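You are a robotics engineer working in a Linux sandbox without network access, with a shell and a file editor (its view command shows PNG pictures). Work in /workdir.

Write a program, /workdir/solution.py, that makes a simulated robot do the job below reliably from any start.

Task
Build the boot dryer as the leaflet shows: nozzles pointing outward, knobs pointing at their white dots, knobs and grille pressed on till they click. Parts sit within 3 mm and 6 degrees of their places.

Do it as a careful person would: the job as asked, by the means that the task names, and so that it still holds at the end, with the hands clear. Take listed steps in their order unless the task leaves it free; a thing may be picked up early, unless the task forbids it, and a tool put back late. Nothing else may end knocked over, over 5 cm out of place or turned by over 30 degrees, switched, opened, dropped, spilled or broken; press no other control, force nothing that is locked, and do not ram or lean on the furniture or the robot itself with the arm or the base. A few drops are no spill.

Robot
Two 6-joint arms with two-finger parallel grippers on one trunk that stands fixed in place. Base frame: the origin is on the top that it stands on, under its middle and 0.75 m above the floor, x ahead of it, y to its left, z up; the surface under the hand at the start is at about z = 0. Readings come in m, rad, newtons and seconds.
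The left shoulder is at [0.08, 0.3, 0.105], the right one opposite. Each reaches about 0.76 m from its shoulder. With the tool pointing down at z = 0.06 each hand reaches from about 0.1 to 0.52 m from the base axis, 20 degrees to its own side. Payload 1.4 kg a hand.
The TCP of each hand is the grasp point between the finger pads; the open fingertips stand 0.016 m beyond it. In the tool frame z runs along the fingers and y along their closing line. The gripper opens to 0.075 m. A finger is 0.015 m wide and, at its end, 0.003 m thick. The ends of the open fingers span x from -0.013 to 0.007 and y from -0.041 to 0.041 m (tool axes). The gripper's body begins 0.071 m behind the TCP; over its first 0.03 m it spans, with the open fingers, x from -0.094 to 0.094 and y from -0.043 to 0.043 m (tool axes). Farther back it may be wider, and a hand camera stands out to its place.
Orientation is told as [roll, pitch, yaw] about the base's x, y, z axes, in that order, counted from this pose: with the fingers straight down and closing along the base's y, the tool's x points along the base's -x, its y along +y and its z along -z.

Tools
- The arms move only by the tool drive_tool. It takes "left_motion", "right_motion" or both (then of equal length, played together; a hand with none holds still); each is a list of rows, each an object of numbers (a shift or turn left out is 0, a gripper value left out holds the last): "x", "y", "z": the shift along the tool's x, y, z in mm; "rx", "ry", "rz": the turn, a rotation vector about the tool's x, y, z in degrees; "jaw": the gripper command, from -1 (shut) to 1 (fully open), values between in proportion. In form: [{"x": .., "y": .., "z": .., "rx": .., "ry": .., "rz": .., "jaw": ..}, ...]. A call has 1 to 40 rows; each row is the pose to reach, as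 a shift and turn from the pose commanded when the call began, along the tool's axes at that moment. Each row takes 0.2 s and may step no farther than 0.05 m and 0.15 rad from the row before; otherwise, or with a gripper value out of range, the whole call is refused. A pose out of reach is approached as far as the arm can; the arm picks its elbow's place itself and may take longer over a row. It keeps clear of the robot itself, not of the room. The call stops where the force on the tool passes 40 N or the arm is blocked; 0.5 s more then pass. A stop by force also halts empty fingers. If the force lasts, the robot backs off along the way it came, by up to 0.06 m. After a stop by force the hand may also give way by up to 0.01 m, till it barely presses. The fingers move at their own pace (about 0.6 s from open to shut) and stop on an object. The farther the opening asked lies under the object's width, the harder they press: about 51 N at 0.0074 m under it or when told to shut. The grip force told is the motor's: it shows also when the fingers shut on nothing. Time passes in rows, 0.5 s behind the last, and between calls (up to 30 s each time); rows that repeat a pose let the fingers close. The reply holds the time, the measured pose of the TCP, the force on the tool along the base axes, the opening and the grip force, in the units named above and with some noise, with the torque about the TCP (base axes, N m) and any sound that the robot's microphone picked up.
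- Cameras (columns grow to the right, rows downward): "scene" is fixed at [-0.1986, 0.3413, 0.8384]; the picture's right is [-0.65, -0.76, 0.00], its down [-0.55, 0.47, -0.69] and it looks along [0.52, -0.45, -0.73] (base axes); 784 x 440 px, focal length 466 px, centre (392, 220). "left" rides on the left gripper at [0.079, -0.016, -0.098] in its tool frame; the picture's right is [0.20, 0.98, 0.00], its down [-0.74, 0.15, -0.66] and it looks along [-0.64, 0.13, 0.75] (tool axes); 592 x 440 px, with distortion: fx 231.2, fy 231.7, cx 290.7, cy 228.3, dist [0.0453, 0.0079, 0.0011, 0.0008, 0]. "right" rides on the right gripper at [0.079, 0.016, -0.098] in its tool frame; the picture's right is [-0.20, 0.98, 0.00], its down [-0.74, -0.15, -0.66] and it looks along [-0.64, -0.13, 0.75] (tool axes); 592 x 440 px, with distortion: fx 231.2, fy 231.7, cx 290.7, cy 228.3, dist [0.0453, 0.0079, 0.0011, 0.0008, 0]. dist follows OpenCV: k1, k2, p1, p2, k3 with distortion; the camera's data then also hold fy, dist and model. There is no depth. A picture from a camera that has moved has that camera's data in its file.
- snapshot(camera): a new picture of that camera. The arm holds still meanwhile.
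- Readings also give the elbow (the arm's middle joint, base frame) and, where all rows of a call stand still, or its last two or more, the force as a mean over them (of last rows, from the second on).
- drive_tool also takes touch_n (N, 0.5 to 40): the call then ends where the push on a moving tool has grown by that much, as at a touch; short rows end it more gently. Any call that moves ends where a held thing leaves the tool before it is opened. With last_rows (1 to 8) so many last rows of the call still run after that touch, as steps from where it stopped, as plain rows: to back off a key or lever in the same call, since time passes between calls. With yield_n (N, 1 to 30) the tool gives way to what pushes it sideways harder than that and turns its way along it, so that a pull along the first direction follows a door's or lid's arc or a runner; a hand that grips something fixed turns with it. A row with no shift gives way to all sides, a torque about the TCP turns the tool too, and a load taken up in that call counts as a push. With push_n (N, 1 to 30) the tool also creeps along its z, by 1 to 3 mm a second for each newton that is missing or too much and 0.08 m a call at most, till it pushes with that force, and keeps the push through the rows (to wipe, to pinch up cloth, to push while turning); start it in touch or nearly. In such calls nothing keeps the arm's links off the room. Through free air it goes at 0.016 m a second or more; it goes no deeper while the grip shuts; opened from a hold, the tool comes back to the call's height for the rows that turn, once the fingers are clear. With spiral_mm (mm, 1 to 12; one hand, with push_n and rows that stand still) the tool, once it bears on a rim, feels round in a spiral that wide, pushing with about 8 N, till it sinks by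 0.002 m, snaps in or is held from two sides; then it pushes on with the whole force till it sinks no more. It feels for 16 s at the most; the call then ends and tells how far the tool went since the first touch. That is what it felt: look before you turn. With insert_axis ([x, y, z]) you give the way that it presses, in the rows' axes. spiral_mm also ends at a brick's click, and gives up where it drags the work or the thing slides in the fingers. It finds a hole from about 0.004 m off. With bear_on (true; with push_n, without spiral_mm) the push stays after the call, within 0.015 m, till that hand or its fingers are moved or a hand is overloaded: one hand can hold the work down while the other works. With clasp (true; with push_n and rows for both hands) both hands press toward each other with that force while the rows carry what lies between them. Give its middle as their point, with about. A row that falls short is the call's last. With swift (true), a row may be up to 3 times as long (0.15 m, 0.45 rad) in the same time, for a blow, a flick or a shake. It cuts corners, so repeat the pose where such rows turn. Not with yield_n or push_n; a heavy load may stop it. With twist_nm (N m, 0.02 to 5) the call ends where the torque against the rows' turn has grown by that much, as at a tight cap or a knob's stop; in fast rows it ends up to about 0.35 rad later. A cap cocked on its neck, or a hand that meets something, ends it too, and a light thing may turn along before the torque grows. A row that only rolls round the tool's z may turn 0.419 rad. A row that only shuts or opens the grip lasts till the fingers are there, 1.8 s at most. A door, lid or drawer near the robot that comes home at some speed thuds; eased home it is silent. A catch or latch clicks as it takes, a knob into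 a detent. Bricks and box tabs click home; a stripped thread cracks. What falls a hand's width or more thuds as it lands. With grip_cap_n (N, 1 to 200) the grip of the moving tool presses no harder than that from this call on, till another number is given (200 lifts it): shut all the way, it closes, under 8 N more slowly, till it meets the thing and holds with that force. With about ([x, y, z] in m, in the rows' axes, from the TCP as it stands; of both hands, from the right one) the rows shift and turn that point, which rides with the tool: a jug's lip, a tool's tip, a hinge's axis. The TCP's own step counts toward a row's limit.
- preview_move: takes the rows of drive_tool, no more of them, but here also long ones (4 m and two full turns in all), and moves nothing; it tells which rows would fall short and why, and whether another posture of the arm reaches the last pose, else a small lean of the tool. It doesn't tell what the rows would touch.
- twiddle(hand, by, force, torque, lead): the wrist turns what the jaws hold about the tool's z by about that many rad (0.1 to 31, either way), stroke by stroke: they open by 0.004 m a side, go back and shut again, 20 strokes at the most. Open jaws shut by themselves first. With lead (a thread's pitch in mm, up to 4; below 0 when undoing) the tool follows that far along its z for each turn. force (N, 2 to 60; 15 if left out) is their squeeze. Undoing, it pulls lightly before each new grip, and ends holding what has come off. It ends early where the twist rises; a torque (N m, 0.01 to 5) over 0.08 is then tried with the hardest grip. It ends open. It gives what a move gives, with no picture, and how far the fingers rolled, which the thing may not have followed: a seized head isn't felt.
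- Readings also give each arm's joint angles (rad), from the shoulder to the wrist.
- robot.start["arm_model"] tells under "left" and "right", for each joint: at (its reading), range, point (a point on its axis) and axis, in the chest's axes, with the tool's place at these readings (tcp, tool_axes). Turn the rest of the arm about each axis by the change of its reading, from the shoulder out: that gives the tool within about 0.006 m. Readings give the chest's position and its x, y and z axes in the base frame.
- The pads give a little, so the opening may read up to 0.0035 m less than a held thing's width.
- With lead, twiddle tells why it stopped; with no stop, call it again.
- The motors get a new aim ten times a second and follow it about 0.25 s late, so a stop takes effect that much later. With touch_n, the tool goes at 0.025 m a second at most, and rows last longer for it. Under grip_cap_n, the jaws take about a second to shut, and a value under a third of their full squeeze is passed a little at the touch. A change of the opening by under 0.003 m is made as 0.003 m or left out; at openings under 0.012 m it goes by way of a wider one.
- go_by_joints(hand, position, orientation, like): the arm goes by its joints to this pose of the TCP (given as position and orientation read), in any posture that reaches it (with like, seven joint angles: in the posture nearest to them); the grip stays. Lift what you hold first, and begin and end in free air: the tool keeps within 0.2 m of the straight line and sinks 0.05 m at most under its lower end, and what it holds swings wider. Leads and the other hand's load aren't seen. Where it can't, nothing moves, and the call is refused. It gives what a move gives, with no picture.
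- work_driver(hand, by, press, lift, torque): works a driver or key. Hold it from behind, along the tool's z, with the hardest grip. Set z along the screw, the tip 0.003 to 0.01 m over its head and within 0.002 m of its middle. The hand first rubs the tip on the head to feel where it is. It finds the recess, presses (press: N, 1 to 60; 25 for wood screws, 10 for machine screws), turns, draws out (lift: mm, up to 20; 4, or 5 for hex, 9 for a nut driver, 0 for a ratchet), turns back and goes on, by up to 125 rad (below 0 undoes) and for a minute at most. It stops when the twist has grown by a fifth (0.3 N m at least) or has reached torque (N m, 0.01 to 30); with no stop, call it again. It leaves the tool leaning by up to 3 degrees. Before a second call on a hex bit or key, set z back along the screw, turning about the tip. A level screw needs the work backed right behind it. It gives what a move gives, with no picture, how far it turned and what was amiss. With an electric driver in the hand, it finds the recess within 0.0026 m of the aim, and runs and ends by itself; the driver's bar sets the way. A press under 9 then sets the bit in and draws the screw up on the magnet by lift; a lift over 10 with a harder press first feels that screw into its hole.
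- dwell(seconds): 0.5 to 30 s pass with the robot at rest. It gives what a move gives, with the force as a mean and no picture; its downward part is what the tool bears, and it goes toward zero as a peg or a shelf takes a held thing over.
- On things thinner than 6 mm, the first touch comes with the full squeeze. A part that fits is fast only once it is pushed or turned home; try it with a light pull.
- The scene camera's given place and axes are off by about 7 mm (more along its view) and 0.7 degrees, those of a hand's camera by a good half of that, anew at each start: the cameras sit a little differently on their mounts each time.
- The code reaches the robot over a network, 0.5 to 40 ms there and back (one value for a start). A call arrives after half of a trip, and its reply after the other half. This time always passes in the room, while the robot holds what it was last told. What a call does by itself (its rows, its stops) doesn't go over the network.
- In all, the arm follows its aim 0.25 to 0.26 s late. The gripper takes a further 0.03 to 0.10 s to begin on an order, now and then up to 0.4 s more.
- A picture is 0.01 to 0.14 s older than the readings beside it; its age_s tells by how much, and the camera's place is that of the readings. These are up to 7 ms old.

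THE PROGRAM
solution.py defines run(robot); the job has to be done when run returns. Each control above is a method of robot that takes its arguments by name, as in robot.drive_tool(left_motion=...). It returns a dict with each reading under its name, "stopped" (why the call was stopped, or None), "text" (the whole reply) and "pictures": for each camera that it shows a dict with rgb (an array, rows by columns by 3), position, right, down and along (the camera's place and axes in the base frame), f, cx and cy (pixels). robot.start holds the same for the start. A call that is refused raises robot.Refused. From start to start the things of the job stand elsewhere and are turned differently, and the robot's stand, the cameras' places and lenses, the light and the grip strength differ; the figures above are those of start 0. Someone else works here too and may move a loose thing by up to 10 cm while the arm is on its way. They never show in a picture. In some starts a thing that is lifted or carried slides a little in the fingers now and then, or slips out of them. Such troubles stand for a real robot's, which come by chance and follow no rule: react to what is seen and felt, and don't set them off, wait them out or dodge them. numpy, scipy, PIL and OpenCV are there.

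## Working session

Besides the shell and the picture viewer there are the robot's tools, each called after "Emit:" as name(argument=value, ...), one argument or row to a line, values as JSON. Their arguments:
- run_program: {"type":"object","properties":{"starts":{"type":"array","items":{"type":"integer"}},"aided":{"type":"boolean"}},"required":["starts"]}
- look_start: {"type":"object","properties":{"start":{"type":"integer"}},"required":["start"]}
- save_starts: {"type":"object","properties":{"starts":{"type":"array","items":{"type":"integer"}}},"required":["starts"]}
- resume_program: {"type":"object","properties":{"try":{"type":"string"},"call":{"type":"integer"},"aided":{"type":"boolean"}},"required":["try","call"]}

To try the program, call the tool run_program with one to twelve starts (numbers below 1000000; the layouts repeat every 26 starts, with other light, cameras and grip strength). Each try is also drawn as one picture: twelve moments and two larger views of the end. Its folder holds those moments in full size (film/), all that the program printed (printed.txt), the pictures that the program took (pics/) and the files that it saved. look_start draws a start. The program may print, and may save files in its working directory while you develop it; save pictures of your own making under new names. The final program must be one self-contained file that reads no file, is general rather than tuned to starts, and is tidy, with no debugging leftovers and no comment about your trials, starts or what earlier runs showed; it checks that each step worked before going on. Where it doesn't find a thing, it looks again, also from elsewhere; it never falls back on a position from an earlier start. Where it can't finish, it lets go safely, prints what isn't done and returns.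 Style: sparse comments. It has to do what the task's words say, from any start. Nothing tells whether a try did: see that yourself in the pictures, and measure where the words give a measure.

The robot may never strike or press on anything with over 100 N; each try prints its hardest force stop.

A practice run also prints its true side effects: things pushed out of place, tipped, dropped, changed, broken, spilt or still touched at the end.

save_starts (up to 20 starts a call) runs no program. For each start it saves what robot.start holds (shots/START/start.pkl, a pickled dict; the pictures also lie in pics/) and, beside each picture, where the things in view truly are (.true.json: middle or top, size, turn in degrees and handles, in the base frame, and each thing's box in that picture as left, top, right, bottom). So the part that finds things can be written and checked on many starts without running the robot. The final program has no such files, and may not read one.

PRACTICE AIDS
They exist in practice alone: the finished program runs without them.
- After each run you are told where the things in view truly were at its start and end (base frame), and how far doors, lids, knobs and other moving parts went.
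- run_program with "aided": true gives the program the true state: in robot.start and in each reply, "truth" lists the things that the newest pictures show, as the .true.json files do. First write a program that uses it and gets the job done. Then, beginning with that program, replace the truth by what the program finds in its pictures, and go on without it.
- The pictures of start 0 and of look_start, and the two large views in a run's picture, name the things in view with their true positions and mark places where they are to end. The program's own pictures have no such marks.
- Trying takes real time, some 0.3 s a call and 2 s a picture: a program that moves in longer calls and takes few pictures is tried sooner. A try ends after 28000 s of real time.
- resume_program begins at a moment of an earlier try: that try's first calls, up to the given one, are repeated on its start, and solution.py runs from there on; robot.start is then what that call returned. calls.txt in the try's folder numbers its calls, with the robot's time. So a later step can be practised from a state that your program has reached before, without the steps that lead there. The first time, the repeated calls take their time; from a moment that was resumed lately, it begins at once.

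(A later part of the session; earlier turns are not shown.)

Emit:
run_program(
  starts=[127,130,138,141,132,140,145,150,152,154],
)

```text
start 127: the program ran to its end; ended at 1242 s after 888 calls; force stops 0; side effects: none; picture: runs/032_start127/film.png
truly, at the start (base frame, m): boot dryer base middle [0.32, -0.135, 0.042], turned -91.0 degrees; dryer air filter middle [0.184, 0.206, 0.014], turned -100.0 degrees; cedar scent block middle [0.414, -0.402, 0.023], turned -156.0 degrees; drip cup middle [0.1, 0.115, 0.007], turned -75.0 degrees; long air tube middle [0.399, 0.146, 0.048], turned 82.0 degrees; shoe nozzle middle [0.361, 0.236, 0.04], turned 157.0 degrees; drip cup middle [0.134, -0.166, 0.007], turned 170.0 degrees; long air tube middle [0.396, -0.516, 0.048], turned 44.0 degrees; shoe nozzle middle [0.317, -0.462, 0.04], turned -3.0 degrees; drip cup middle [0.197, 0.342, 0.007], turned 68.0 degrees; long air tube middle [0.455, 0.304, 0.048], turned -45.0 degrees; short extension tube middle [0.287, 0.376, 0.036], turned 128.0 degrees; boot nozzle middle [0.561, 0.151, 0.048], turned 127.0 degrees; long air tube middle [0.424, -0.346, 0.048], turned -134.0 degrees; short extension tube middle [0.504, -0.466, 0.036], turned -51.0 degrees; boot nozzle middle [0.294, -0.614, 0.048], turned 111.0 degrees
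truly, at the end (base frame, m): boot dryer base middle [0.32, -0.135, 0.042], turned -91.0 degrees; drip cup middle [0.251, -0.219, 0.057], turned -76.0 degrees; long air tube middle [0.253, -0.049, 0.111], turned -19.0 degrees; shoe nozzle middle [0.251, -0.23, 0.179], turned -91.0 degrees; drip cup middle [0.387, -0.221, 0.057], turned 169.0 degrees; long air tube middle [0.388, -0.22, 0.111], turned 49.0 degrees; shoe nozzle middle [0.253, -0.039, 0.179], turned 90.0 degrees; drip cup middle [0.253, -0.048, 0.057], turned -163.0 degrees; long air tube middle [0.39, -0.05, 0.111], turned -147.0 degrees; short extension tube middle [0.39, -0.05, 0.175], turned 17.0 degrees; boot nozzle middle [0.389, -0.036, 0.238], turned 89.0 degrees; long air tube middle [0.251, -0.219, 0.111], turned -125.0 degrees; short extension tube middle [0.387, -0.22, 0.175], turned -58.0 degrees; boot nozzle middle [0.387, -0.234, 0.238], turned -91.0 degrees; dryer intake grille middle [0.35, -0.135, 0.061], turned -124.0 degrees; dryer timer knob middle [0.228, -0.133, 0.059], turned -89.0 degrees
truly, parts that move: small spray bottle trigger turns from 0 (shut) to 20 (open) degrees: -0 at the start, -0 to -0 on the way, -0 at the end
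180 pics 1655 s; 2 events: 893:off boot z0 a50|992:F ot get round the boot nozzle@g
yaws [1.0, 0.3, -0.1, -0.2, 0.8, 0.4]

start 130: the program ran to its end; ended at 1254 s after 906 calls; force stops 0; side effects: none; picture: runs/032_start130/film.png
truly, at the start (base frame, m): boot dryer base middle [0.357, -0.229, 0.042], turned -88.0 degrees; dryer air filter middle [0.121, 0.026, 0.014], turned -130.0 degrees; cedar scent block middle [0.129, -0.259, 0.023], turned 92.0 degrees; drip cup middle [0.208, 0.218, 0.007], turned -92.0 degrees; long air tube middle [0.432, 0.205, 0.048], turned -117.0 degrees; shoe nozzle middle [0.421, -0.013, 0.04], turned 80.0 degrees; drip cup middle [0.269, -0.651, 0.007], turned 60.0 degrees; long air tube middle [0.409, -0.466, 0.048], turned -68.0 degrees; shoe nozzle middle [0.484, -0.498, 0.04], turned 174.0 degrees; drip cup middle [0.524, 0.064, 0.007], turned 167.0 degrees; long air tube middle [0.34, 0.131, 0.048], turned 154.0 degrees; short extension tube middle [0.572, 0.217, 0.036], turned -88.0 degrees; boot nozzle middle [0.244, 0.109, 0.048], turned -22.0 degrees; drip cup middle [0.09, -0.469, 0.007], turned -89.0 degrees; long air tube middle [0.567, -0.523, 0.048], turned -8.0 degrees; short extension tube middle [0.362, -0.571, 0.036], turned -125.0 degrees
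truly, at the end (base frame, m): boot dryer base middle [0.357, -0.229, 0.042], turned -88.0 degrees; cedar scent block middle [0.454, -0.227, 0.051], turned 92.0 degrees; drip cup middle [0.422, -0.142, 0.057], turned -90.0 degrees; long air tube middle [0.287, -0.147, 0.111], turned 155.0 degrees; shoe nozzle middle [0.287, -0.137, 0.179], turned 91.0 degrees; drip cup middle [0.428, -0.313, 0.057], turned 72.0 degrees; long air tube middle [0.428, -0.312, 0.111], turned -49.0 degrees; shoe nozzle middle [0.293, -0.326, 0.179], turned -87.0 degrees; drip cup middle [0.287, -0.147, 0.057], turned 79.0 degrees; long air tube middle [0.423, -0.143, 0.111], turned 157.0 degrees; short extension tube middle [0.422, -0.143, 0.175], turned -134.0 degrees; boot nozzle middle [0.429, -0.327, 0.238], turned -88.0 degrees; drip cup middle [0.292, -0.317, 0.057], turned -67.0 degrees; long air tube middle [0.292, -0.316, 0.111], turned 0.0 degrees; short extension tube middle [0.428, -0.313, 0.175], turned -147.0 degrees; boot nozzle middle [0.421, -0.129, 0.238], turned 92.0 degrees
181 pics 1870 s; 8 events: 389:unseen timer knob in inspect #63|918:off boot z0 a30|1030:off boot z-1 a-9|1100:off shoe z1 a-50|1130:off shoe z1 a-12
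yaws [1.9, 1.8, 0.1, 0.7, -0.6, 2.1]

start 138: the program ran to its end; ended at 1215 s after 888 calls; force stops 0; side effects: none; picture: runs/032_start138/film.png
truly, at the start (base frame, m): boot dryer base middle [0.299, -0.206, 0.042], turned -85.0 degrees; dryer air filter middle [0.091, -0.024, 0.014], turned 148.0 degrees; cedar scent block middle [0.47, -0.614, 0.023], turned -139.0 degrees; drip cup middle [0.213, 0.104, 0.007], turned 71.0 degrees; long air tube middle [0.291, 0.177, 0.048], turned -165.0 degrees; shoe nozzle middle [0.449, 0.047, 0.04], turned -5.0 degrees; drip cup middle [0.118, -0.524, 0.007], turned -71.0 degrees; long air tube middle [0.49, -0.53, 0.048], turned -78.0 degrees; shoe nozzle middle [0.327, -0.446, 0.04], turned -165.0 degrees; drip cup middle [0.333, 0.287, 0.007], turned 109.0 degrees; long air tube middle [0.439, -0.017, 0.048], turned 123.0 degrees; short extension tube middle [0.527, 0.103, 0.036], turned -98.0 degrees; boot nozzle middle [0.397, 0.155, 0.048], turned -7.0 degrees; drip cup middle [0.264, -0.662, 0.007], turned -38.0 degrees; long air tube middle [0.615, -0.528, 0.048], turned 114.0 degrees; short extension tube middle [0.314, -0.536, 0.036], turned -126.0 degrees
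truly, at the end (base frame, m): boot dryer base middle [0.299, -0.206, 0.042], turned -85.0 degrees; cedar scent block middle [0.395, -0.197, 0.051], turned -85.0 degrees; drip cup middle [0.359, -0.116, 0.057], turned -174.0 degrees; long air tube middle [0.224, -0.128, 0.111], turned 130.0 degrees; shoe nozzle middle [0.223, -0.118, 0.179], turned 95.0 degrees; drip cup middle [0.375, -0.285, 0.057], turned -66.0 degrees; long air tube middle [0.375, -0.285, 0.111], turned -78.0 degrees; shoe nozzle middle [0.24, -0.308, 0.179], turned -86.0 degrees; drip cup middle [0.225, -0.127, 0.057], turned 175.0 degrees; long air tube middle [0.359, -0.115, 0.111], turned 129.0 degrees; short extension tube middle [0.359, -0.115, 0.175], turned -92.0 degrees; boot nozzle middle [0.377, -0.299, 0.238], turned -85.0 degrees; drip cup middle [0.238, -0.297, 0.057], turned -33.0 degrees; long air tube middle [0.239, -0.297, 0.111], turned 178.0 degrees; short extension tube middle [0.375, -0.285, 0.175], turned -11.0 degrees; boot nozzle middle [0.357, -0.101, 0.238], turned 96.0 degrees
truly, parts that move: small spray bottle trigger turns from 0 (shut) to 20 (open) degrees: -0 at the start, -0 to -0 on the way, -0 at the end
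178 pics 1864 s; 13 events: 358:unseen timer knob in inspect #56|495:unseen drip cup in approach #78|495:lose drip cup in approach|498:replan drip cup|877:off boot z-0 a30|1026:off shoe z-0 a-61|1056:off shoe z0 a-11|1082:STOP  the arm was blocked; the commanded pose|1092:STOP  the arm w
yaws [1.3, -0.0, 0.5, 0.2, -0.5, -0.1]

start 141: the program ran to its end; ended at 1269 s after 879 calls; force stops 0; side effects: none; picture: runs/032_start141/film.png
truly, at the start (base frame, m): boot dryer base middle [0.258, -0.041, 0.042], turned -94.0 degrees; dryer air filter middle [0.416, 0.186, 0.014], turned -160.0 degrees; cedar scent block middle [-0.006, -0.358, 0.023], turned 88.0 degrees; drip cup middle [0.566, 0.258, 0.007], turned -123.0 degrees; long air tube middle [0.429, 0.046, 0.048], turned 75.0 degrees; shoe nozzle middle [0.215, 0.175, 0.04], turned -58.0 degrees; drip cup middle [0.176, -0.427, 0.007], turned -170.0 degrees; long air tube middle [0.53, -0.413, 0.048], turned -138.0 degrees; shoe nozzle middle [0.272, -0.384, 0.04], turned -12.0 degrees; drip cup middle [-0.009, 0.132, 0.007], turned 113.0 degrees; long air tube middle [0.367, 0.321, 0.048], turned -33.0 degrees; short extension tube middle [0.146, 0.34, 0.036], turned -59.0 degrees; boot nozzle middle [0.243, 0.273, 0.048], turned -157.0 degrees; drip cup middle [0.362, -0.501, 0.007], turned -42.0 degrees; long air tube middle [0.441, -0.357, 0.048], turned 62.0 degrees; short extension tube middle [0.452, -0.434, 0.036], turned -8.0 degrees
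truly, at the end (base frame, m): boot dryer base middle [0.258, -0.041, 0.042], turned -94.0 degrees; cedar scent block middle [0.354, -0.048, 0.051], turned 87.0 degrees; drip cup middle [0.33, 0.04, 0.057], turned -127.0 degrees; long air tube middle [0.195, 0.048, 0.111], turned -18.0 degrees; shoe nozzle middle [0.183, -0.133, 0.179], turned -94.0 degrees; drip cup middle [0.184, -0.122, 0.057], turned -153.0 degrees; long air tube middle [0.184, -0.122, 0.111], turned -122.0 degrees; shoe nozzle middle [0.196, 0.058, 0.179], turned 86.0 degrees; drip cup middle [0.195, 0.049, 0.057], turned 140.0 degrees; long air tube middle [0.331, 0.04, 0.111], turned -117.0 degrees; short extension tube middle [0.33, 0.039, 0.175], turned 166.0 degrees; boot nozzle middle [0.319, -0.145, 0.238], turned -95.0 degrees; drip cup middle [0.32, -0.13, 0.057], turned -4.0 degrees; long air tube middle [0.32, -0.13, 0.111], turned 146.0 degrees; short extension tube middle [0.321, -0.13, 0.175], turned -5.0 degrees; boot nozzle middle [0.331, 0.053, 0.238], turned 86.0 degrees
186 pics 1702 s; 6 events: 172:F ould come too near the robot@g|545:unseen drip cup in approach #82|545:lose drip cup in approach|548:replan drip cup|1039:off boot z-0 a21
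yaws [-0.1, 0.6, -0.2, -0.8, -1.0, -0.8]

start 132: the program ran to its end; ended at 1336 s after 932 calls; force stops 0; side effects: none; picture: runs/032_start132/film.png
truly, at the start (base frame, m): boot dryer base middle [0.296, 0.05, 0.042], turned -89.0 degrees; dryer air filter middle [0.159, 0.329, 0.014], turned -90.0 degrees; cedar scent block middle [0.104, -0.173, 0.023], turned -80.0 degrees; drip cup middle [0.478, 0.534, 0.007], turned 2.0 degrees; long air tube middle [0.427, 0.367, 0.048], turned 64.0 degrees; shoe nozzle middle [0.35, 0.427, 0.04], turned -9.0 degrees; drip cup middle [0.15, -0.295, 0.007], turned 89.0 degrees; long air tube middle [0.422, -0.398, 0.048], turned 127.0 degrees; shoe nozzle middle [0.397, -0.144, 0.04], turned -57.0 degrees; drip cup middle [0.077, 0.553, 0.007], turned -93.0 degrees; long air tube middle [0.41, 0.292, 0.048], turned 167.0 degrees; short extension tube middle [0.315, 0.529, 0.036], turned -167.0 degrees; boot nozzle middle [0.195, 0.421, 0.048], turned 25.0 degrees; drip cup middle [0.192, -0.39, 0.007], turned -28.0 degrees; long air tube middle [0.325, -0.201, 0.048], turned 98.0 degrees; short extension tube middle [0.306, -0.269, 0.036], turned 18.0 degrees
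truly, at the end (base frame, m): boot dryer base middle [0.296, 0.05, 0.042], turned -89.0 degrees; cedar scent block middle [0.393, 0.052, 0.051], turned 90.0 degrees; drip cup middle [0.227, 0.135, 0.057], turned 3.0 degrees; long air tube middle [0.226, 0.135, 0.111], turned 65.0 degrees; shoe nozzle middle [0.227, 0.145, 0.179], turned 91.0 degrees; drip cup middle [0.229, -0.036, 0.057], turned 91.0 degrees; long air tube middle [0.365, -0.034, 0.111], turned 168.0 degrees; shoe nozzle middle [0.229, -0.046, 0.179], turned -89.0 degrees; drip cup middle [0.362, 0.137, 0.057], turned -63.0 degrees; long air tube middle [0.363, 0.137, 0.111], turned -157.0 degrees; short extension tube middle [0.362, 0.137, 0.175], turned 154.0 degrees; boot nozzle middle [0.362, 0.15, 0.238], turned 91.0 degrees; drip cup middle [0.365, -0.033, 0.057], turned -157.0 degrees; long air tube middle [0.229, -0.036, 0.111], turned 84.0 degrees; short extension tube middle [0.365, -0.033, 0.175], turned 97.0 degrees; boot nozzle middle [0.366, -0.048, 0.238], turned -89.0 degrees
truly, parts that move: small spray bottle trigger turns from 0 (shut) to 20 (open) degrees: -0 at the start, -0 to -0 on the way, -0 at the end
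192 pics 1784 s; 10 events: 210:GUARD line_to|213:GUARD line_to|370:unseen timer knob in approach #59|370:lose timer knob in approach|373:replan timer knob|429:unseen timer knob in inspect #68|612:F the arm was held up@put_down|632:lose extension in review|632:replan drip cup|1046:off bo
yaws [-0.5, 1.7, 0.5, -0.1, 0.5, 0.3]

start 140: the program ran to its end; ended at 1266 s after 916 calls; force stops 0; side effects: none; picture: runs/032_start140/film.png
truly, at the start (base frame, m): boot dryer base middle [0.271, -0.092, 0.042], turned -80.0 degrees; dryer air filter middle [0.165, 0.309, 0.014], turned -19.0 degrees; cedar scent block middle [0.251, -0.544, 0.023], turned -145.0 degrees; drip cup middle [0.302, 0.212, 0.007], turned 83.0 degrees; long air tube middle [0.651, 0.194, 0.048], turned -133.0 degrees; shoe nozzle middle [0.284, 0.118, 0.04], turned -180.0 degrees; drip cup middle [0.132, -0.432, 0.007], turned 84.0 degrees; long air tube middle [0.475, -0.006, 0.048], turned -118.0 degrees; shoe nozzle middle [0.328, -0.428, 0.04], turned 46.0 degrees; drip cup middle [0.456, 0.219, 0.007], turned -126.0 degrees; long air tube middle [0.546, 0.235, 0.048], turned -174.0 degrees; short extension tube middle [0.666, 0.269, 0.036], turned -43.0 degrees; boot nozzle middle [0.291, 0.358, 0.048], turned 13.0 degrees; drip cup middle [0.472, -0.542, 0.007], turned -19.0 degrees; long air tube middle [0.594, -0.37, 0.048], turned -111.0 degrees; short extension tube middle [0.426, -0.443, 0.036], turned 114.0 degrees
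truly, at the end (base frame, m): boot dryer base middle [0.271, -0.092, 0.042], turned -80.0 degrees; cedar scent block middle [0.366, -0.076, 0.051], turned -80.0 degrees; drip cup middle [0.188, -0.02, 0.057], turned 94.0 degrees; long air tube middle [0.219, -0.188, 0.111], turned 98.0 degrees; shoe nozzle middle [0.221, -0.199, 0.179], turned -80.0 degrees; drip cup middle [0.352, -0.165, 0.057], turned 173.0 degrees; long air tube middle [0.188, -0.021, 0.111], turned -108.0 degrees; shoe nozzle middle [0.186, -0.01, 0.179], turned 100.0 degrees; drip cup middle [0.322, 0.004, 0.057], turned 35.0 degrees; long air tube middle [0.323, 0.004, 0.111], turned -164.0 degrees; short extension tube middle [0.322, 0.004, 0.175], turned -143.0 degrees; boot nozzle middle [0.32, 0.018, 0.238], turned 100.0 degrees; drip cup middle [0.218, -0.189, 0.057], turned -9.0 degrees; long air tube middle [0.353, -0.164, 0.111], turned -108.0 degrees; short extension tube middle [0.353, -0.165, 0.175], turned 152.0 degrees; boot nozzle middle [0.355, -0.179, 0.238], turned -80.0 degrees
truly, parts that move: small spray bottle trigger turns from 0 (shut) to 20 (open) degrees: -0 at the start, -0 to -0 on the way, -0 at the end
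182 pics 1764 s; 5 events: 924:off boot z-0 a80|941:GUARD g|944:F ot get round the boot nozzle@g|980:off boot z-1 a31
yaws [1.6, -0.4, -0.8, -0.9, -0.6, -0.9]

start 145: the program ran to its end; ended at 1157 s after 824 calls; force stops 0; side effects: none; picture: runs/032_start145/film.png
truly, at the start (base frame, m): boot dryer base middle [0.246, -0.007, 0.042], turned -84.0 degrees; dryer air filter middle [0.441, 0.292, 0.014], turned -62.0 degrees; cedar scent block middle [-0.017, -0.281, 0.023], turned 131.0 degrees; drip cup middle [-0.051, 0.192, 0.007], turned -34.0 degrees; long air tube middle [0.512, 0.261, 0.048], turned -12.0 degrees; shoe nozzle middle [0.265, 0.329, 0.04], turned 83.0 degrees; drip cup middle [0.376, -0.313, 0.007], turned -93.0 degrees; long air tube middle [0.359, -0.198, 0.048], turned 105.0 degrees; shoe nozzle middle [0.222, -0.354, 0.04], turned 31.0 degrees; long air tube middle [0.346, 0.201, 0.048], turned -35.0 degrees; short extension tube middle [0.149, 0.312, 0.036], turned -124.0 degrees; boot nozzle middle [0.405, 0.439, 0.048], turned 36.0 degrees; drip cup middle [0.251, -0.44, 0.007], turned 91.0 degrees; long air tube middle [0.477, -0.329, 0.048], turned 132.0 degrees; short extension tube middle [0.187, -0.262, 0.036], turned 166.0 degrees; boot nozzle middle [0.128, -0.466, 0.048], turned 173.0 degrees
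truly, at the end (base frame, m): boot dryer base middle [0.246, -0.007, 0.042], turned -84.0 degrees; cedar scent block middle [0.342, 0.002, 0.051], turned -85.0 degrees; drip cup middle [0.186, -0.099, 0.057], turned 32.0 degrees; long air tube middle [0.186, -0.098, 0.111], turned -6.0 degrees; shoe nozzle middle [0.187, -0.109, 0.179], turned -85.0 degrees; drip cup middle [0.321, -0.085, 0.057], turned -48.0 degrees; long air tube middle [0.322, -0.086, 0.111], turned 110.0 degrees; shoe nozzle middle [0.168, 0.082, 0.179], turned 95.0 degrees; drip cup middle [0.305, 0.085, 0.057], turned 97.0 degrees; long air tube middle [0.305, 0.084, 0.111], turned -29.0 degrees; short extension tube middle [0.305, 0.085, 0.175], turned 101.0 degrees; boot nozzle middle [0.324, -0.1, 0.238], turned -85.0 degrees; drip cup middle [0.17, 0.071, 0.057], turned 97.0 degrees; long air tube middle [0.169, 0.071, 0.111], turned 148.0 degrees; short extension tube middle [0.322, -0.086, 0.175], turned -108.0 degrees; boot nozzle middle [0.303, 0.099, 0.238], turned 96.0 degrees
166 pics 1517 s; 0 events: 
yaws [1.3, 0.8, 0.4, -0.4, -0.8, 0.1]

start 150: the program ran to its end; ended at 1338 s after 937 calls; force stops 0; side effects: none; picture: runs/032_start150/film.png
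truly, at the start (base frame, m): boot dryer base middle [0.314, -0.082, 0.042], turned -93.0 degrees; dryer air filter middle [0.37, 0.132, 0.014], turned 91.0 degrees; cedar scent block middle [0.239, -0.356, 0.023], turned -85.0 degrees; drip cup middle [0.177, 0.3, 0.007], turned -122.0 degrees; long air tube middle [0.261, 0.281, 0.048], turned 8.0 degrees; shoe nozzle middle [0.341, 0.27, 0.04], turned -118.0 degrees; drip cup middle [0.163, -0.278, 0.007], turned -65.0 degrees; long air tube middle [0.467, -0.326, 0.048], turned 159.0 degrees; shoe nozzle middle [0.358, -0.33, 0.04], turned 5.0 degrees; drip cup middle [0.293, 0.396, 0.007], turned 169.0 degrees; long air tube middle [0.481, -0.053, 0.048], turned -112.0 degrees; short extension tube middle [0.433, 0.37, 0.036], turned 59.0 degrees; boot nozzle middle [0.424, 0.232, 0.048], turned 49.0 degrees; drip cup middle [0.5, -0.408, 0.007], turned 62.0 degrees; long air tube middle [0.305, -0.548, 0.048], turned -124.0 degrees; short extension tube middle [0.625, -0.323, 0.036], turned -27.0 degrees
truly, at the end (base frame, m): boot dryer base middle [0.314, -0.082, 0.042], turned -93.0 degrees; drip cup middle [0.386, 0.0, 0.057], turned -155.0 degrees; long air tube middle [0.251, 0.007, 0.111], turned 5.0 degrees; shoe nozzle middle [0.251, 0.018, 0.179], turned 88.0 degrees; drip cup middle [0.377, -0.17, 0.057], turned 102.0 degrees; long air tube middle [0.378, -0.17, 0.111], turned 165.0 degrees; shoe nozzle middle [0.242, -0.174, 0.179], turned -93.0 degrees; drip cup middle [0.251, 0.007, 0.057], turned -138.0 degrees; long air tube middle [0.386, 0.0, 0.111], turned -74.0 degrees; short extension tube middle [0.386, 0.0, 0.175], turned 16.0 degrees; boot nozzle middle [0.386, 0.014, 0.238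], turned 87.0 degrees; drip cup middle [0.242, -0.163, 0.057], turned 109.0 degrees; long air tube middle [0.242, -0.163, 0.111], turned -27.0 degrees; short extension tube middle [0.378, -0.17, 0.175], turned -113.0 degrees; boot nozzle middle [0.377, -0.185, 0.238], turned -93.0 degrees; dryer intake grille middle [0.344, -0.083, 0.061], turned -121.0 degrees
truly, parts that move: small spray bottle trigger turns from 0 (shut) to 20 (open) degrees: -0 at the start, -0 to -0 on the way, -0 at the end
189 pics 1817 s; 6 events: 409:unseen timer knob in inspect #62|569:F ould come too near the robot@g|950:off boot z-0 a90|996:off boot z-0 a20|1056:F ot get round the boot nozzle@g|1177:F ot get round the shoe nozzle@g
yaws [-0.7, 1.9, 0.3, 0.4, 0.2, -0.1]

start 152: the program ran to its end; ended at 1161 s after 844 calls; force stops 0; side effects: none; picture: runs/032_start152/film.png
truly, at the start (base frame, m): boot dryer base middle [0.311, -0.104, 0.042], turned -92.0 degrees; dryer air filter middle [0.098, -0.167, 0.014], turned -173.0 degrees; cedar scent block middle [0.342, -0.412, 0.023], turned 24.0 degrees; drip cup middle [0.234, 0.147, 0.007], turned 107.0 degrees; long air tube middle [0.572, 0.198, 0.048], turned 97.0 degrees; shoe nozzle middle [0.427, 0.133, 0.04], turned -161.0 degrees; long air tube middle [0.558, -0.409, 0.048], turned -164.0 degrees; shoe nozzle middle [0.428, -0.435, 0.04], turned 10.0 degrees; drip cup middle [0.607, 0.322, 0.007], turned 159.0 degrees; long air tube middle [0.328, 0.318, 0.048], turned -17.0 degrees; short extension tube middle [0.345, 0.183, 0.036], turned 105.0 degrees; boot nozzle middle [0.235, 0.34, 0.048], turned 90.0 degrees; long air tube middle [0.407, -0.509, 0.048], turned 156.0 degrees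; short extension tube middle [0.318, -0.503, 0.036], turned -102.0 degrees; boot nozzle middle [0.274, -0.594, 0.048], turned -110.0 degrees; dryer intake grille middle [0.346, 0.1, 0.011], turned -86.0 degrees
truly, at the end (base frame, m): boot dryer base middle [0.311, -0.104, 0.042], turned -92.0 degrees; cedar scent block middle [0.407, -0.107, 0.051], turned 88.0 degrees; drip cup middle [0.245, -0.016, 0.057], turned -154.0 degrees; long air tube middle [0.245, -0.017, 0.111], turned -65.0 degrees; shoe nozzle middle [0.239, -0.198, 0.179], turned -92.0 degrees; drip cup middle [0.24, -0.187, 0.057], turned 92.0 degrees; long air tube middle [0.24, -0.187, 0.111], turned -165.0 degrees; shoe nozzle middle [0.245, -0.007, 0.179], turned 88.0 degrees; drip cup middle [0.381, -0.021, 0.057], turned 156.0 degrees; long air tube middle [0.381, -0.021, 0.111], turned -59.0 degrees; short extension tube middle [0.381, -0.021, 0.175], turned 43.0 degrees; boot nozzle middle [0.382, -0.006, 0.238], turned 88.0 degrees; drip cup middle [0.376, -0.192, 0.057], turned -77.0 degrees; long air tube middle [0.377, -0.191, 0.111], turned 150.0 degrees; short extension tube middle [0.376, -0.191, 0.175], turned -145.0 degrees; boot nozzle middle [0.376, -0.204, 0.238], turned -91.0 degrees
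truly, parts that move: small spray bottle trigger turns from 0 (shut) to 20 (open) degrees: -0 at the start, -0 to -0 on the way, -0 at the end
166 pics 1541 s; 2 events: 475:F d not get round the drip cup@g|922:off boot z-0 a50
yaws [0.9, -0.6, 0.0, 0.9, -0.0, 0.7]

start 154: the program ran to its end; ended at 1778 s after 1133 calls; force stops 0; side effects: none; picture: runs/032_start154/film.png
truly, at the start (base frame, m): boot dryer base middle [0.298, -0.086, 0.042], turned -87.0 degrees; dryer air filter middle [0.18, 0.332, 0.014], turned -67.0 degrees; cedar scent block middle [0.388, -0.287, 0.023], turned 15.0 degrees; drip cup middle [0.198, 0.233, 0.007], turned -12.0 degrees; shoe nozzle middle [0.345, 0.188, 0.04], turned 3.0 degrees; drip cup middle [0.057, -0.436, 0.007], turned -118.0 degrees; long air tube middle [0.31, -0.471, 0.048], turned -79.0 degrees; shoe nozzle middle [0.353, -0.371, 0.04], turned -90.0 degrees; drip cup middle [0.316, 0.353, 0.007], turned 109.0 degrees; long air tube middle [0.445, 0.289, 0.048], turned -137.0 degrees; short extension tube middle [0.469, 0.136, 0.036], turned -106.0 degrees; boot nozzle middle [0.168, 0.115, 0.048], turned 88.0 degrees; drip cup middle [0.434, -0.386, 0.007], turned 121.0 degrees; long air tube middle [0.472, -0.125, 0.048], turned -165.0 degrees; boot nozzle middle [0.416, -0.538, 0.048], turned -67.0 degrees; dryer intake grille middle [0.319, 0.117, 0.011], turned 87.0 degrees
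truly, at the end (base frame, m): boot dryer base middle [0.298, -0.086, 0.042], turned -87.0 degrees; shoe nozzle middle [0.226, 0.008, 0.179], turned 93.0 degrees; drip cup middle [0.37, -0.168, 0.057], turned -96.0 degrees; long air tube middle [0.37, -0.168, 0.111], turned -84.0 degrees; shoe nozzle middle [0.234, -0.184, 0.179], turned -88.0 degrees; drip cup middle [0.227, -0.003, 0.057], turned -133.0 degrees; long air tube middle [0.227, -0.003, 0.111], turned 145.0 degrees; boot nozzle middle [0.372, -0.182, 0.238], turned -87.0 degrees; drip cup middle [0.235, -0.174, 0.057], turned 123.0 degrees; long air tube middle [0.234, -0.173, 0.111], turned -143.0 degrees; short extension tube middle [0.37, -0.168, 0.175], turned -177.0 degrees; boot nozzle middle [0.361, 0.017, 0.238], turned 93.0 degrees; dryer intake grille middle [0.328, -0.084, 0.061], turned 20.0 degrees; small spray bottle trigger middle [0.39, 0.579, 0.18], turned to -0.0 degrees (shut 0.0, open 20.0); small spray bottle middle [0.4, 0.55, 0.112], turned -70.0 degrees
truly, parts that move: small spray bottle trigger turns from 0 (shut) to 20 (open) degrees: -0 at the start, -0 to -0 on the way, -0 at the end
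285 pics 2360 s; 65 events: 238:lose timer knob in watch|238:loosen|290:F ifted too far in the fingers@put_on|416:F ould come too near the robot@g|420:F ould come too near the robot@g|432:F ould come too near the robot@g|442:GUARD go|444:GUARD go|444:F the arm was held up@approach|449:F 
yaws [0.9, -0.2, -0.3, 0.5, 0.4, -0.6]
```

```bash
cd /workdir/runs; grep -n '!!\|CARRY\|detect' 032_start154/debug.txt | cut -c1-190 | sed -n 1,125p
```

```text
19:130s detect: missing [] doubtful 1710 views [0, 1, 2, 3, 4, 5, 6, 7, 8, 9, 10, 11, 12, 13, 14, 15, 17, 18, 19, 20, 21, 22, 23, 24, 25, 26] [('air tube', [309.0, -470.0, -0.0], 0), ('boot 
20:130s CARRY cedar block right place from [ 388. -286.] to [97.  0.] yaw -90 tilt 18 w 40 score 84 keep 17 wall 157
39:186s CARRY filter left place from [180. 333.] to [30.  0.] yaw -90 tilt 18 w 6 score 75 keep 17 wall 203
56:!! 238:lose timer knob in watch
57:!! 238:loosen
59:257s detect: missing [] doubtful 15174 views [40, 41, 42] [('timer knob', [128.0, -236.0, -0.0], 0)]
60:257s CARRY grille left place from [319. 125.] to [30.  0.] yaw -100 tilt 12 w 60 score 67 keep 17 wall 292
71:!! 290:F ifted too far in the fingers@put_on
76:305s CARRY grille left place from [301. 261.] to [30.  0.] yaw -70 tilt 24 w 60 score 84 keep 17 wall 347
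96:355s CARRY heat knob right place from [ 277. -400.] to [-38.   0.] yaw 90 tilt 30 w 29 score 78 keep 17 wall 411
115:403s CARRY timer knob right relay from [ 128. -236.] to [ 200. -381.] yaw 43 tilt -36 w 34 score 28 keep 12 wall 473
117:!! 416:F ould come too near the robot@g
118:416s CARRY timer knob right place from [ 126. -234.] to [-92.   0.] yaw 90 tilt -6 w 34 score 64 keep 12 wall 484
120:!! 420:F ould come too near the robot@g
121:420s CARRY timer knob left place from [ 126. -235.] to [-92.   0.] yaw 90 tilt 36 w 34 score 61 keep 6 wall 492
123:!! 432:F ould come too near the robot@g
124:432s CARRY timer knob right place from [ 127. -235.] to [-92.   0.] yaw 90 tilt 6 w 34 score 73 keep 0 wall 505
125:!! 442:GUARD go
127:!! 444:GUARD go
129:!! 444:F the arm was held up@approach
130:444s CARRY timer knob right place from [ 127. -235.] to [-92.   0.] yaw 90 tilt 0 w 34 score 66 keep 0 wall 516
132:!! 449:F ould come too near the robot@g
133:449s CARRY timer knob left place from [ 126. -235.] to [-92.   0.] yaw 90 tilt 36 w 34 score 64 keep 0 wall 523
135:!! 460:F ould come too near the robot@g
136:460s CARRY timer knob right relay from [ 127. -235.] to [ 234. -311.] yaw 11 tilt -30 w 34 score 31 keep 0 wall 541
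138:!! 476:replan timer knob
139:476s CARRY timer knob right place from [ 126. -234.] to [-92.   0.] yaw 90 tilt -12 w 34 score 60 keep 0 wall 554
141:!! 480:F ould come too near the robot@g
142:480s CARRY timer knob left place from [ 126. -234.] to [-92.   0.] yaw 90 tilt 42 w 34 score 60 keep 0 wall 562
144:!! 491:F ould come too near the robot@g
145:491s CARRY timer knob right relay from [ 127. -235.] to [  58. -121.] yaw -15 tilt -30 w 34 score 30 keep 0 wall 578
147:!! 508:replan timer knob
148:508s CARRY timer knob right relay from [ 126. -234.] to [  96. -129.] yaw -125 tilt -24 w 34 score 28 keep 0 wall 600
150:!! 516:F ould come too near the robot@g
151:516s CARRY timer knob right place from [ 126. -233.] to [-92.   0.] yaw 90 tilt -6 w 34 score 64 keep 12 wall 609
153:!! 524:F ould come too near the robot@g
154:524s CARRY timer knob right relay from [ 125. -235.] to [ 204. -303.] yaw 32 tilt -36 w 34 score 32 keep 6 wall 624
156:!! 534:F ould come too near the robot@g
157:534s CARRY timer knob left place from [ 125. -234.] to [-92.   0.] yaw 90 tilt 36 w 34 score 60 keep 6 wall 632
159:!! 545:F ould come too near the robot@g
160:545s CARRY timer knob right place from [ 127. -234.] to [-92.   0.] yaw 90 tilt 6 w 34 score 67 keep 6 wall 642
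161:!! 554:GUARD go
163:!! 556:GUARD go
165:!! 556:F the arm was held up@approach
166:556s CARRY timer knob right place from [ 127. -234.] to [-92.   0.] yaw 90 tilt 0 w 34 score 66 keep 0 wall 653
168:!! 560:F ould come too near the robot@g
169:560s CARRY timer knob left place from [ 126. -235.] to [-92.   0.] yaw 90 tilt 36 w 34 score 64 keep 0 wall 659
171:!! 571:F ould come too near the robot@g
172:571s CARRY timer knob right relay from [ 127. -235.] to [ 194. -300.] yaw 42 tilt -18 w 34 score 30 keep 0 wall 676
174:!! 586:F ould come too near the robot@g
175:586s CARRY timer knob right place from [ 125. -234.] to [-92.   0.] yaw 90 tilt 0 w 34 score 69 keep 6 wall 691
177:!! 594:F ould come too near the robot@g
178:594s CARRY timer knob left place from [ 127. -235.] to [-92.   0.] yaw 90 tilt 36 w 34 score 60 keep 6 wall 698
180:!! 604:F ould come too near the robot@g
181:604s CARRY timer knob right relay from [ 127. -236.] to [ 202. -283.] yaw 27 tilt -30 w 34 score 31 keep 6 wall 713
183:!! 620:F ould come too near the robot@g
184:620s CARRY timer knob right place from [ 125. -234.] to [-92.   0.] yaw 90 tilt 0 w 34 score 68 keep 0 wall 729
186:!! 626:F ould come too near the robot@g
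187:626s CARRY timer knob left place from [ 126. -235.] to [-92.   0.] yaw 90 tilt 42 w 34 score 61 keep 0 wall 738
189:!! 636:F ould come too near the robot@g
190:636s CARRY timer knob right place from [ 127. -235.] to [-92.   0.] yaw 90 tilt -12 w 34 score 60 keep 0 wall 750
192:!! 647:F ould come too near the robot@g
193:647s CARRY timer knob right place from [ 125. -234.] to [-92.   0.] yaw 90 tilt 0 w 34 score 68 keep 6 wall 763
195:!! 654:F ould come too near the robot@g
196:654s CARRY timer knob right relay from [ 126. -235.] to [ 192. -306.] yaw 37 tilt -36 w 34 score 31 keep 6 wall 776
198:!! 664:F ould come too near the robot@g
199:664s CARRY timer knob right place from [ 125. -233.] to [-92.   0.] yaw 90 tilt 0 w 34 score 68 keep 0 wall 788
201:!! 670:F ould come too near the robot@g
202:670s CARRY timer knob left place from [ 127. -235.] to [-92.   0.] yaw 90 tilt 36 w 34 score 60 keep 6 wall 797
204:!! 680:F ould come too near the robot@g
205:680s CARRY timer knob left place from [ 127. -235.] to [-92.   0.] yaw 90 tilt 42 w 34 score 61 keep 0 wall 808
207:!! 684:F ould come too near the robot@g
208:684s CARRY timer knob right relay from [ 127. -235.] to [ 214. -330.] yaw 164 tilt -18 w 34 score 30 keep 0 wall 821
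210:!! 700:F ould come too near the robot@g
211:700s CARRY timer knob right place from [ 125. -234.] to [-92.   0.] yaw 90 tilt 0 w 34 score 68 keep 6 wall 838
213:!! 708:F ould come too near the robot@g
214:708s CARRY timer knob left place from [ 127. -235.] to [-92.   0.] yaw 90 tilt 36 w 34 score 60 keep 6 wall 849
216:!! 718:F ould come too near the robot@g
217:718s CARRY timer knob right relay from [ 127. -235.] to [ 206. -349.] yaw 30 tilt -30 w 34 score 30 keep 6 wall 866
219:!! 734:F ould come too near the robot@g
220:734s CARRY timer knob right place from [ 126. -234.] to [-92.   0.] yaw 90 tilt 0 w 34 score 68 keep 0 wall 880
222:!! 740:F ould come too near the robot@g
223:740s CARRY timer knob left place from [ 126. -235.] to [-92.   0.] yaw 90 tilt 42 w 34 score 62 keep 0 wall 888
225:!! 751:F ould come too near the robot@g
226:751s CARRY timer knob right relay from [ 127. -235.] to [ 213. -342.] yaw 35 tilt -36 w 34 score 33 keep 0 wall 907
228:!! 767:replan timer knob
229:767s CARRY timer knob right relay from [ 126. -234.] to [ 228. -315.] yaw 19 tilt -18 w 34 score 29 keep 0 wall 927
231:!! 776:F ould come too near the robot@g
232:776s CARRY timer knob right place from [ 125. -234.] to [-92.   0.] yaw 90 tilt -6 w 34 score 64 keep 12 wall 952
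234:!! 792:F ould come too near the robot@g
235:792s CARRY timer knob left place from [ 125. -235.] to [-92.   0.] yaw 90 tilt 36 w 34 score 60 keep 6 wall 966
237:!! 802:F ould come too near the robot@g
238:802s CARRY timer knob right relay from [ 127. -235.] to [ 222. -303.] yaw 23 tilt -36 w 34 score 30 keep 6 wall 981
240:!! 819:F ould come too near the robot@g
241:819s CARRY timer knob right place from [ 126. -234.] to [-92.   0.] yaw 90 tilt 6 w 34 score 73 keep 0 wall 997
242:!! 824:GUARD go
244:!! 826:GUARD go
246:!! 826:F the arm was held up@approach
247:826s CARRY timer knob left place from [ 126. -234.] to [-92.   0.] yaw 90 tilt 36 w 34 score 64 keep 0 wall 1006
249:!! 837:replan timer knob
250:837s CARRY timer knob left place from [ 127. -235.] to [-92.   0.] yaw 90 tilt 36 w 34 score 63 keep 0 wall 1018
252:!! 840:F ould come too near the robot@g
253:840s CARRY timer knob right place from [ 128. -235.] to [-92.   0.] yaw 90 tilt 0 w 34 score 65 keep 0 wall 1023
255:!! 850:F ould come too near the robot@g
256:850s CARRY timer knob right relay from [ 126. -234.] to [ 200. -327.] yaw 33 tilt -24 w 34 score 31 keep 0 wall 1039
258:!! 859:F ould come too near the robot@g
259:859s CARRY timer knob right place from [ 125. -234.] to [-92.   0.] yaw 90 tilt 0 w 34 score 68 keep 6 wall 1049
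261:!! 865:F ould come too near the robot@g
262:865s CARRY timer knob left place from [ 127. -235.] to [-92.   0.] yaw 90 tilt 36 w 34 score 60 keep 6 wall 1055
264:!! 874:F ould come too near the robot@g
265:874s CARRY timer knob right relay from [ 127. -235.] to [ 199. -305.] yaw 30 tilt -30 w 34 score 31 keep 6 wall 1067
267:!! 888:F ould come too near the robot@g
268:888s CARRY timer knob left place from [ 125. -234.] to [-92.   0.] yaw 90 tilt 36 w 34 score 62 keep 0 wall 1078
270:!! 899:replan timer knob
271:899s CARRY timer knob left place from [ 126. -235.] to [-92.   0.] yaw 90 tilt 42 w 34 score 61 keep 0 wall 1089
273:!! 902:F ould come too near the robot@g
274:902s CARRY timer knob right place from [ 127. -236.] to [-92.   0.] yaw 90 tilt -12 w 34 score 60 keep 0 wall 1094
276:!! 912:F ould come too near the robot@g
277:912s CARRY timer knob right place from [ 126. -234.] to [-92.   0.] yaw 90 tilt 0 w 34 score 68 keep 6 wall 1106
279:!! 918:F ould come too near the robot@g
280:918s CARRY timer knob right relay from [ 126. -235.] to [ 245. -372.] yaw 0 tilt -36 w 34 score 30 keep 6 wall 1117
291:950s CARRY timer knob right place from [ 245. -371.] to [-92.   0.] yaw 90 tilt 12 w 34 score 85 keep 17 wall 1150
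310:994s CARRY drip cup left place from [315. 354.] to [-68.  85.] yaw 120 tilt 0 w 60 score 81 keep 17 wall 1203
326:1044s CARRY drip cup left place from [197. 235.] to [68. 85.] yaw 50 tilt -6 w 60 score 79 keep 17 wall 1264
343:1090s CARRY drip cup right place from [  55. -435.] to [ 68. -85.] yaw 20 tilt -6 w 60 score 79 keep 17 wall 1316
```

```bash
cd /workdir/runs; grep -n -A22 '1056:off' 032_start138/debug.txt | cut -c1-230
```

```text
388:!! 1056:off shoe z0 a-11
389-1056s CARRY shoe nozzle left reseat from [ 241. -297.] to [-68. -85.] yaw -90 tilt 78 w 38 score 128 keep 17 wall 1500
390-    sight 159 left False [ 0.  0. -0.  0.  0.  0.] 0.0 0
391-    measure 159 approach shoe nozzle [ 1.6 -0.2  1.2 -0.1 -0.1  0.4] 0.84 67
392-    sight 160 left False [0. 0. 0. 0. 0. 0.] 0.0 4
393-    measure 160 approach shoe nozzle [-0.   0.6  0.1 -0.  -0.1  0.3] 0.87 62
394-      settle True [ 0.7 -0.4 -1.7] [ 0.1 -0.2 -0.1]
395-      settle True [-0.4  0.8 -2.1] [ 0.2 -0.3  0. ]
396-    grasp gap -0.5 force 50.2
397-    held 161 True [-0.2  0.1 -1.9  0.4 -0.3 -0.5] 0.42 41
398-!! 1082:STOP  the arm was blocked; the commanded pose
399-      text ['stopped in row 16 (left hand): the arm was blocked; the commanded pose is now the measured one']
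400-      press 5 [-0.  -0.2  0. ] z 141.9 F [0.6, -1.2, 1.1] True
401-!! 1092:STOP  the arm was blocked; the commanded pose
402-      text ['stopped in row 36 (left hand): the arm was blocked; the commanded pose is now the measured one']
403-      press 15 [-0.2  0.2 -0.3] z 141.6 F [0.3, -0.5, 0.5] True
404-    home True miss [ 0.3 -1.4 -2.8]
405-    sight 162 left False [-1.2 -0.3 -0.4 -0.   0.1 -0.1] 0.77 26
406-    measure 162 inspect shoe nozzle [-1.1 -1.9 -0.1 -0.  -0.1  1.3] 0.89 70
407-    inspect shoe nozzle [-1.1 -1.9 -0.1 -0.  -0.1  1.3] sound True
408-1100s CARRY shoe nozzle right place from [439.  48.] to [-68.  85.] yaw 90 tilt 30 w 38 score 82 keep 17 wall 1644
409-    measure 164 approach shoe nozzle [ 2.9 -1.3  0.3  0.   0.   0.1] 0.86 83
410-    measure 165 approach shoe nozzle [-2.1  1.3 -1.  -0.  -0.   0.2] 0.81 82
```

```bash
cd /workdir; ls dev | tr '\n' ' '; echo; grep -l preview dev/*.py; sed -n 60,80p dev/load.py; grep -h -m3 "preview" runs/032_start154/calls.txt | cut -c1-300; grep -h "out of reach" runs/032_start154/debug.txt | head -3; grep -rh "fall short" runs/*/printed.txt runs/*/debug.txt 2>/dev/null | head -5 | cut -c1-500
```

```text
__pycache__ ba.py ba2.py ba3.py ba4.py config.json core.py debug.py exp1.py exp2.py exp3.py exp4.py guard.py guard_b.pkl guard_in.pkl guard_x.npy kin.py layouts load.py mont.py mv.py ov.py prev_rows.pkl shapes.py show.py show2.py sub.py sv.py t1.py t10.py t11.py t12.py t13.py t14.py t15.py t16.py t17.py t18.py t19.py t2.py t20.py t21.py t22.py t23.py t24.py t25.py t26.py t27.py t28.py t29.py t3.py t30.py t31.py t32.py t33.py t34.py t35.py t36.py t37.py t38.py t39.py t4.py t40.py t41.py t42.py t43.py t44.py t45.py t46.py t47.py t48.py t49.py t5.py t50.py t51.py t52.py t53.py t54.py t55.py t56.py t57.py t58.py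 t59.py t6.py t60.py t61.py t62.py t63.py t64.py t65.py t66.py t67.py t68.py t69.py t7.py t70.py t71.py t72.py t73.py t74.py t75.py t76.py vis.py x.py zoom.py 
dev/core.py
dev/exp4.py
    for name,P,placed in parts or d['parts']:
        part=Part(KINDS[name],P); s.parts.append(part)
        if placed:
            pl=min((p for st in s.steps for p in st if p.kind is part.kind),key=lambda p:norm((s.calibration.dryer@p.pose()-P)[:3,3])); part.place=pl; pl.part=part; pl.done=True
    return s,d
def todo(s): return next(filter(None,([p for p in st if not p.done] for st in s.steps)),None)
def tell(s,m): return m and f"{m.part.kind.name} {m.hand} {'reseat' if m.part.place else 'place' if m.place else 'relay'} to {(m.target[:2,3]*1000).round()} tilt {np.sign(-m.grip[2,0])*(180-lean(m.grip)/DEG):.0f} hold {m.part.kind.holds.index(m.hold)} score {m.score*1000:.0f} keep {s.keep_off*1000:.0f}"
84 147.8 s preview_move
94 158.5 s preview_move
99 166.6 s preview_move
      text ["right hand out of reach, approached as far as the arm can: row 10 (row 10: the arm would meet the robot's body; short by 0.007 m and 0.035 rad)"]
      text ["right hand out of reach, approached as far as the arm can: row 1 (row 1: the arm would meet the robot's body; short by 0.008 m and 0.017 rad)"]
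      text ["right hand out of reach, approached as far as the arm can: row 10 (row 10: the arm would meet the robot's body; short by 0.006 m and 0.017 rad)"]
right hand would fall short: row 1 (row 1: joint 4 at its end (1 is at the shoulder); short by 0.176 m and 0.0 rad; no clear posture reaches the last pose from here)
right (0.115, -0.4) -20 12 0.09284329414367676 {'stopped': None, 'text': "right hand would fall short: row 4, 5, 6 (row 4: the arm would meet the robot's body; short by 0.006 m and 0.0 rad; no clear posture reaches the last pose from here; it does with the tool turned by [0.227, 0.105, 0.035] rad about the base axes)", 'right hand would fall short': "row 4, 5, 6 (row 4: the arm would meet the robot's body; short by 0.006 m and 0.0 rad; no clear posture reaches the last pose from here; it does wi
right (0.075, -0.157) -24 12 0.12119770050048828 {'stopped': None, 'text': 'right hand would fall short: row 1, 2, 3, 4, 5, 6 (row 1: joint 4 at its end (1 is at the shoulder); short by 0.175 m and 0.506 rad; no clear posture reaches the last pose from here)', 'right hand would fall short': 'row 1, 2, 3, 4, 5, 6 (row 1: joint 4 at its end (1 is at the shoulder); short by 0.175 m and 0.506 rad; no clear posture reaches the last pose from here)', 'truth': [{'name': 'boot dryer base', 'centre': [0.
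right (0.075, -0.157) 156 12 0.15371370315551758 {'stopped': None, 'text': "right hand would fall short: row 4, 5, 6 (row 4: the arm would meet the robot's body; short by 0.017 m and 0.0 rad; no clear posture reaches the last pose from here)", 'right hand would fall short': "row 4, 5, 6 (row 4: the arm would meet the robot's body; short by 0.017 m and 0.0 rad; no clear posture reaches the last pose from here)", 'truth': [{'name': 'boot dryer base', 'centre': [0.334, -0.008, 0.042], 'size': [0.27
right (0.19, -0.3) 0 0 0.09198379516601562 {'stopped': None, 'text': "right hand would fall short: row 4, 5, 6 (row 4: the arm would meet the robot's body; short by 0.017 m and 0.0 rad; no clear posture reaches the last pose from here; it does with the tool turned by [-0.192, 0.192, 0.0] rad about the base axes)", 'right hand would fall short': "row 4, 5, 6 (row 4: the arm would meet the robot's body; short by 0.017 m and 0.0 rad; no clear posture reaches the last pose from here; it does with th
```

```bash
cd /workdir/runs; grep -n -B3 -A8 '210:GUARD\|612:F\|632:lose' 032_start132/debug.txt | cut -c1-200; grep -h "unseen timer knob in inspect" -B2 -A4 032_start130/debug.txt 032_start150/debug.txt | cut -c1-200
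```

```text
43-    measure 34 approach filter [-0.4  0.9  1.2  0.  -0.  -1.3] 0.79 121
44-    measure 34 review boot nozzle [-0.6 -0.6 -0.1 -0.  -0.   0.6] 0.72 83
45-    measure 35 approach filter [ 0.5 -0.2  0.3  0.  -0.   0.5] 0.8 118
46:!! 210:GUARD line_to
47-      text ["left hand out of reach, approached as far as the arm can: row 2 (row 2: the arm would meet the robot's body; short by 0.003 m and 0.0 rad)"]
48-      settle True [-1.1 -0.5  0.3] [ 0.1 -0.2 -0.1]
49-!! 213:GUARD line_to
50-      text ["left hand out of reach, approached as far as the arm can: row 2 (row 2: the arm would meet the robot's body; short by 0.004 m and 0.0 rad)"]
51-      settle True [ 0.9 -0.1  1.2] [-0.3  0.4 -0.5]
52-    grasp gap -1.4 force 52.3
53-    held 36 True [-0.1 -0.2 -0.1 -0.  -0.3 -0.4] 0.73 92
54-    held 37 True [-0.3  0.1  0.3  0.   0.2 -0.1] 0.82 92
--
196-      settle True [ 1.1 -0.2 -0.5] [0.1 0.3 0.1]
197-    grasp gap -1.2 force 51.6
198-    held 91 True [-0.  -0.   0.3  0.  -0.1  0. ] 0.6 159
199:!! 612:F the arm was held up@put_down
200-    held 92 True [ 0.  -0.  -0.  -0.1 -0.2 -0. ] 0.63 159
201-      settle True [0.4 0.2 0.3] [ 0.2 -0.  -0.1]
202-      press 4 [ 1.7 -1.  -1.7] z 7.0 F [0.3, 0.3, 4.2] False
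203-    measure 93 put_down drip cup [ 2.  -1.1  0.6 -0.   0.   0. ] 0.83 184
204-629s CARRY drip cup right place from [ 168. -292.] to [-68. -85.] yaw 0 tilt -12 w 60 score 69 keep 17 wall 701
205-    measure 95 approach drip cup [ 0.3  0.5 -0.1 -0.  -0.  -0. ] 0.86 192
206:!! 632:lose extension in review
207-!! 632:replan drip cup
208-644s detect: missing [] doubtful 16848 views [97, 98, 99] [('air tube', [326.0, -188.0, 0.0], 0), ('extension', [309.0, -223.0, 0.0], 0)]
209-644s CARRY drip cup right place from [ 168. -292.] to [-68. -85.] yaw 0 tilt -12 w 60 score 69 keep 17 wall 732
210-    measure 100 approach drip cup [-0.5  0.2  0.  -0.  -0.  -0. ] 0.85 192
211-    measure 101 approach drip cup [ 0.1 -0.  -0.6 -0.1 -0.  -0. ] 0.83 192
212-      settle True [ 0.9 -0.4  0.8] [0.2 0.5 0.5]
213-      settle True [ 0.2 -0.   0.3] [ 0.  -0.2 -0.1]
214-    grasp gap -2.0 force 52.1
    sight 63 right True [-0.7 -0.4  0.2 -0.1  0.1 -0. ] 0.59 287
    measure 63 inspect timer knob NONE 0.41 47
!! 389:unseen timer knob in inspect #63
    sight 64 right True [ 0.  -0.4  0.2 -0.  -0.1 -0. ] 0.54 282
    measure 64 inspect timer knob [-0.3  0.2  0.6  0.  -0.   1.8] 0.5 61
    inspect timer knob [-0.3  0.2  0.6  0.  -0.   1.8] sound True
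396s CARRY drip cup right place from [  89. -468.] to [-68. -85.] yaw 20 tilt 0 w 60 score 80 keep 17 wall 466
--
    sight 62 left True [-0.2  0.  -0.7  0.1  0.  -0. ] 0.69 332
    measure 62 inspect timer knob NONE 0.44 47
!! 409:unseen timer knob in inspect #62
    sight 63 left True [-0.4 -0.2  0.3 -0.2  0.1  0.1] 0.59 308
    measure 63 inspect timer knob [-0.6 -0.2 -0.2  0.  -0.   1.9] 0.49 46
    inspect timer knob [-0.6 -0.2 -0.2  0.  -0.   1.9] sound True
415s CARRY drip cup left place from [293. 399.] to [-68.  85.] yaw 60 tilt 0 w 60 score 81 keep 17 wall 464
```

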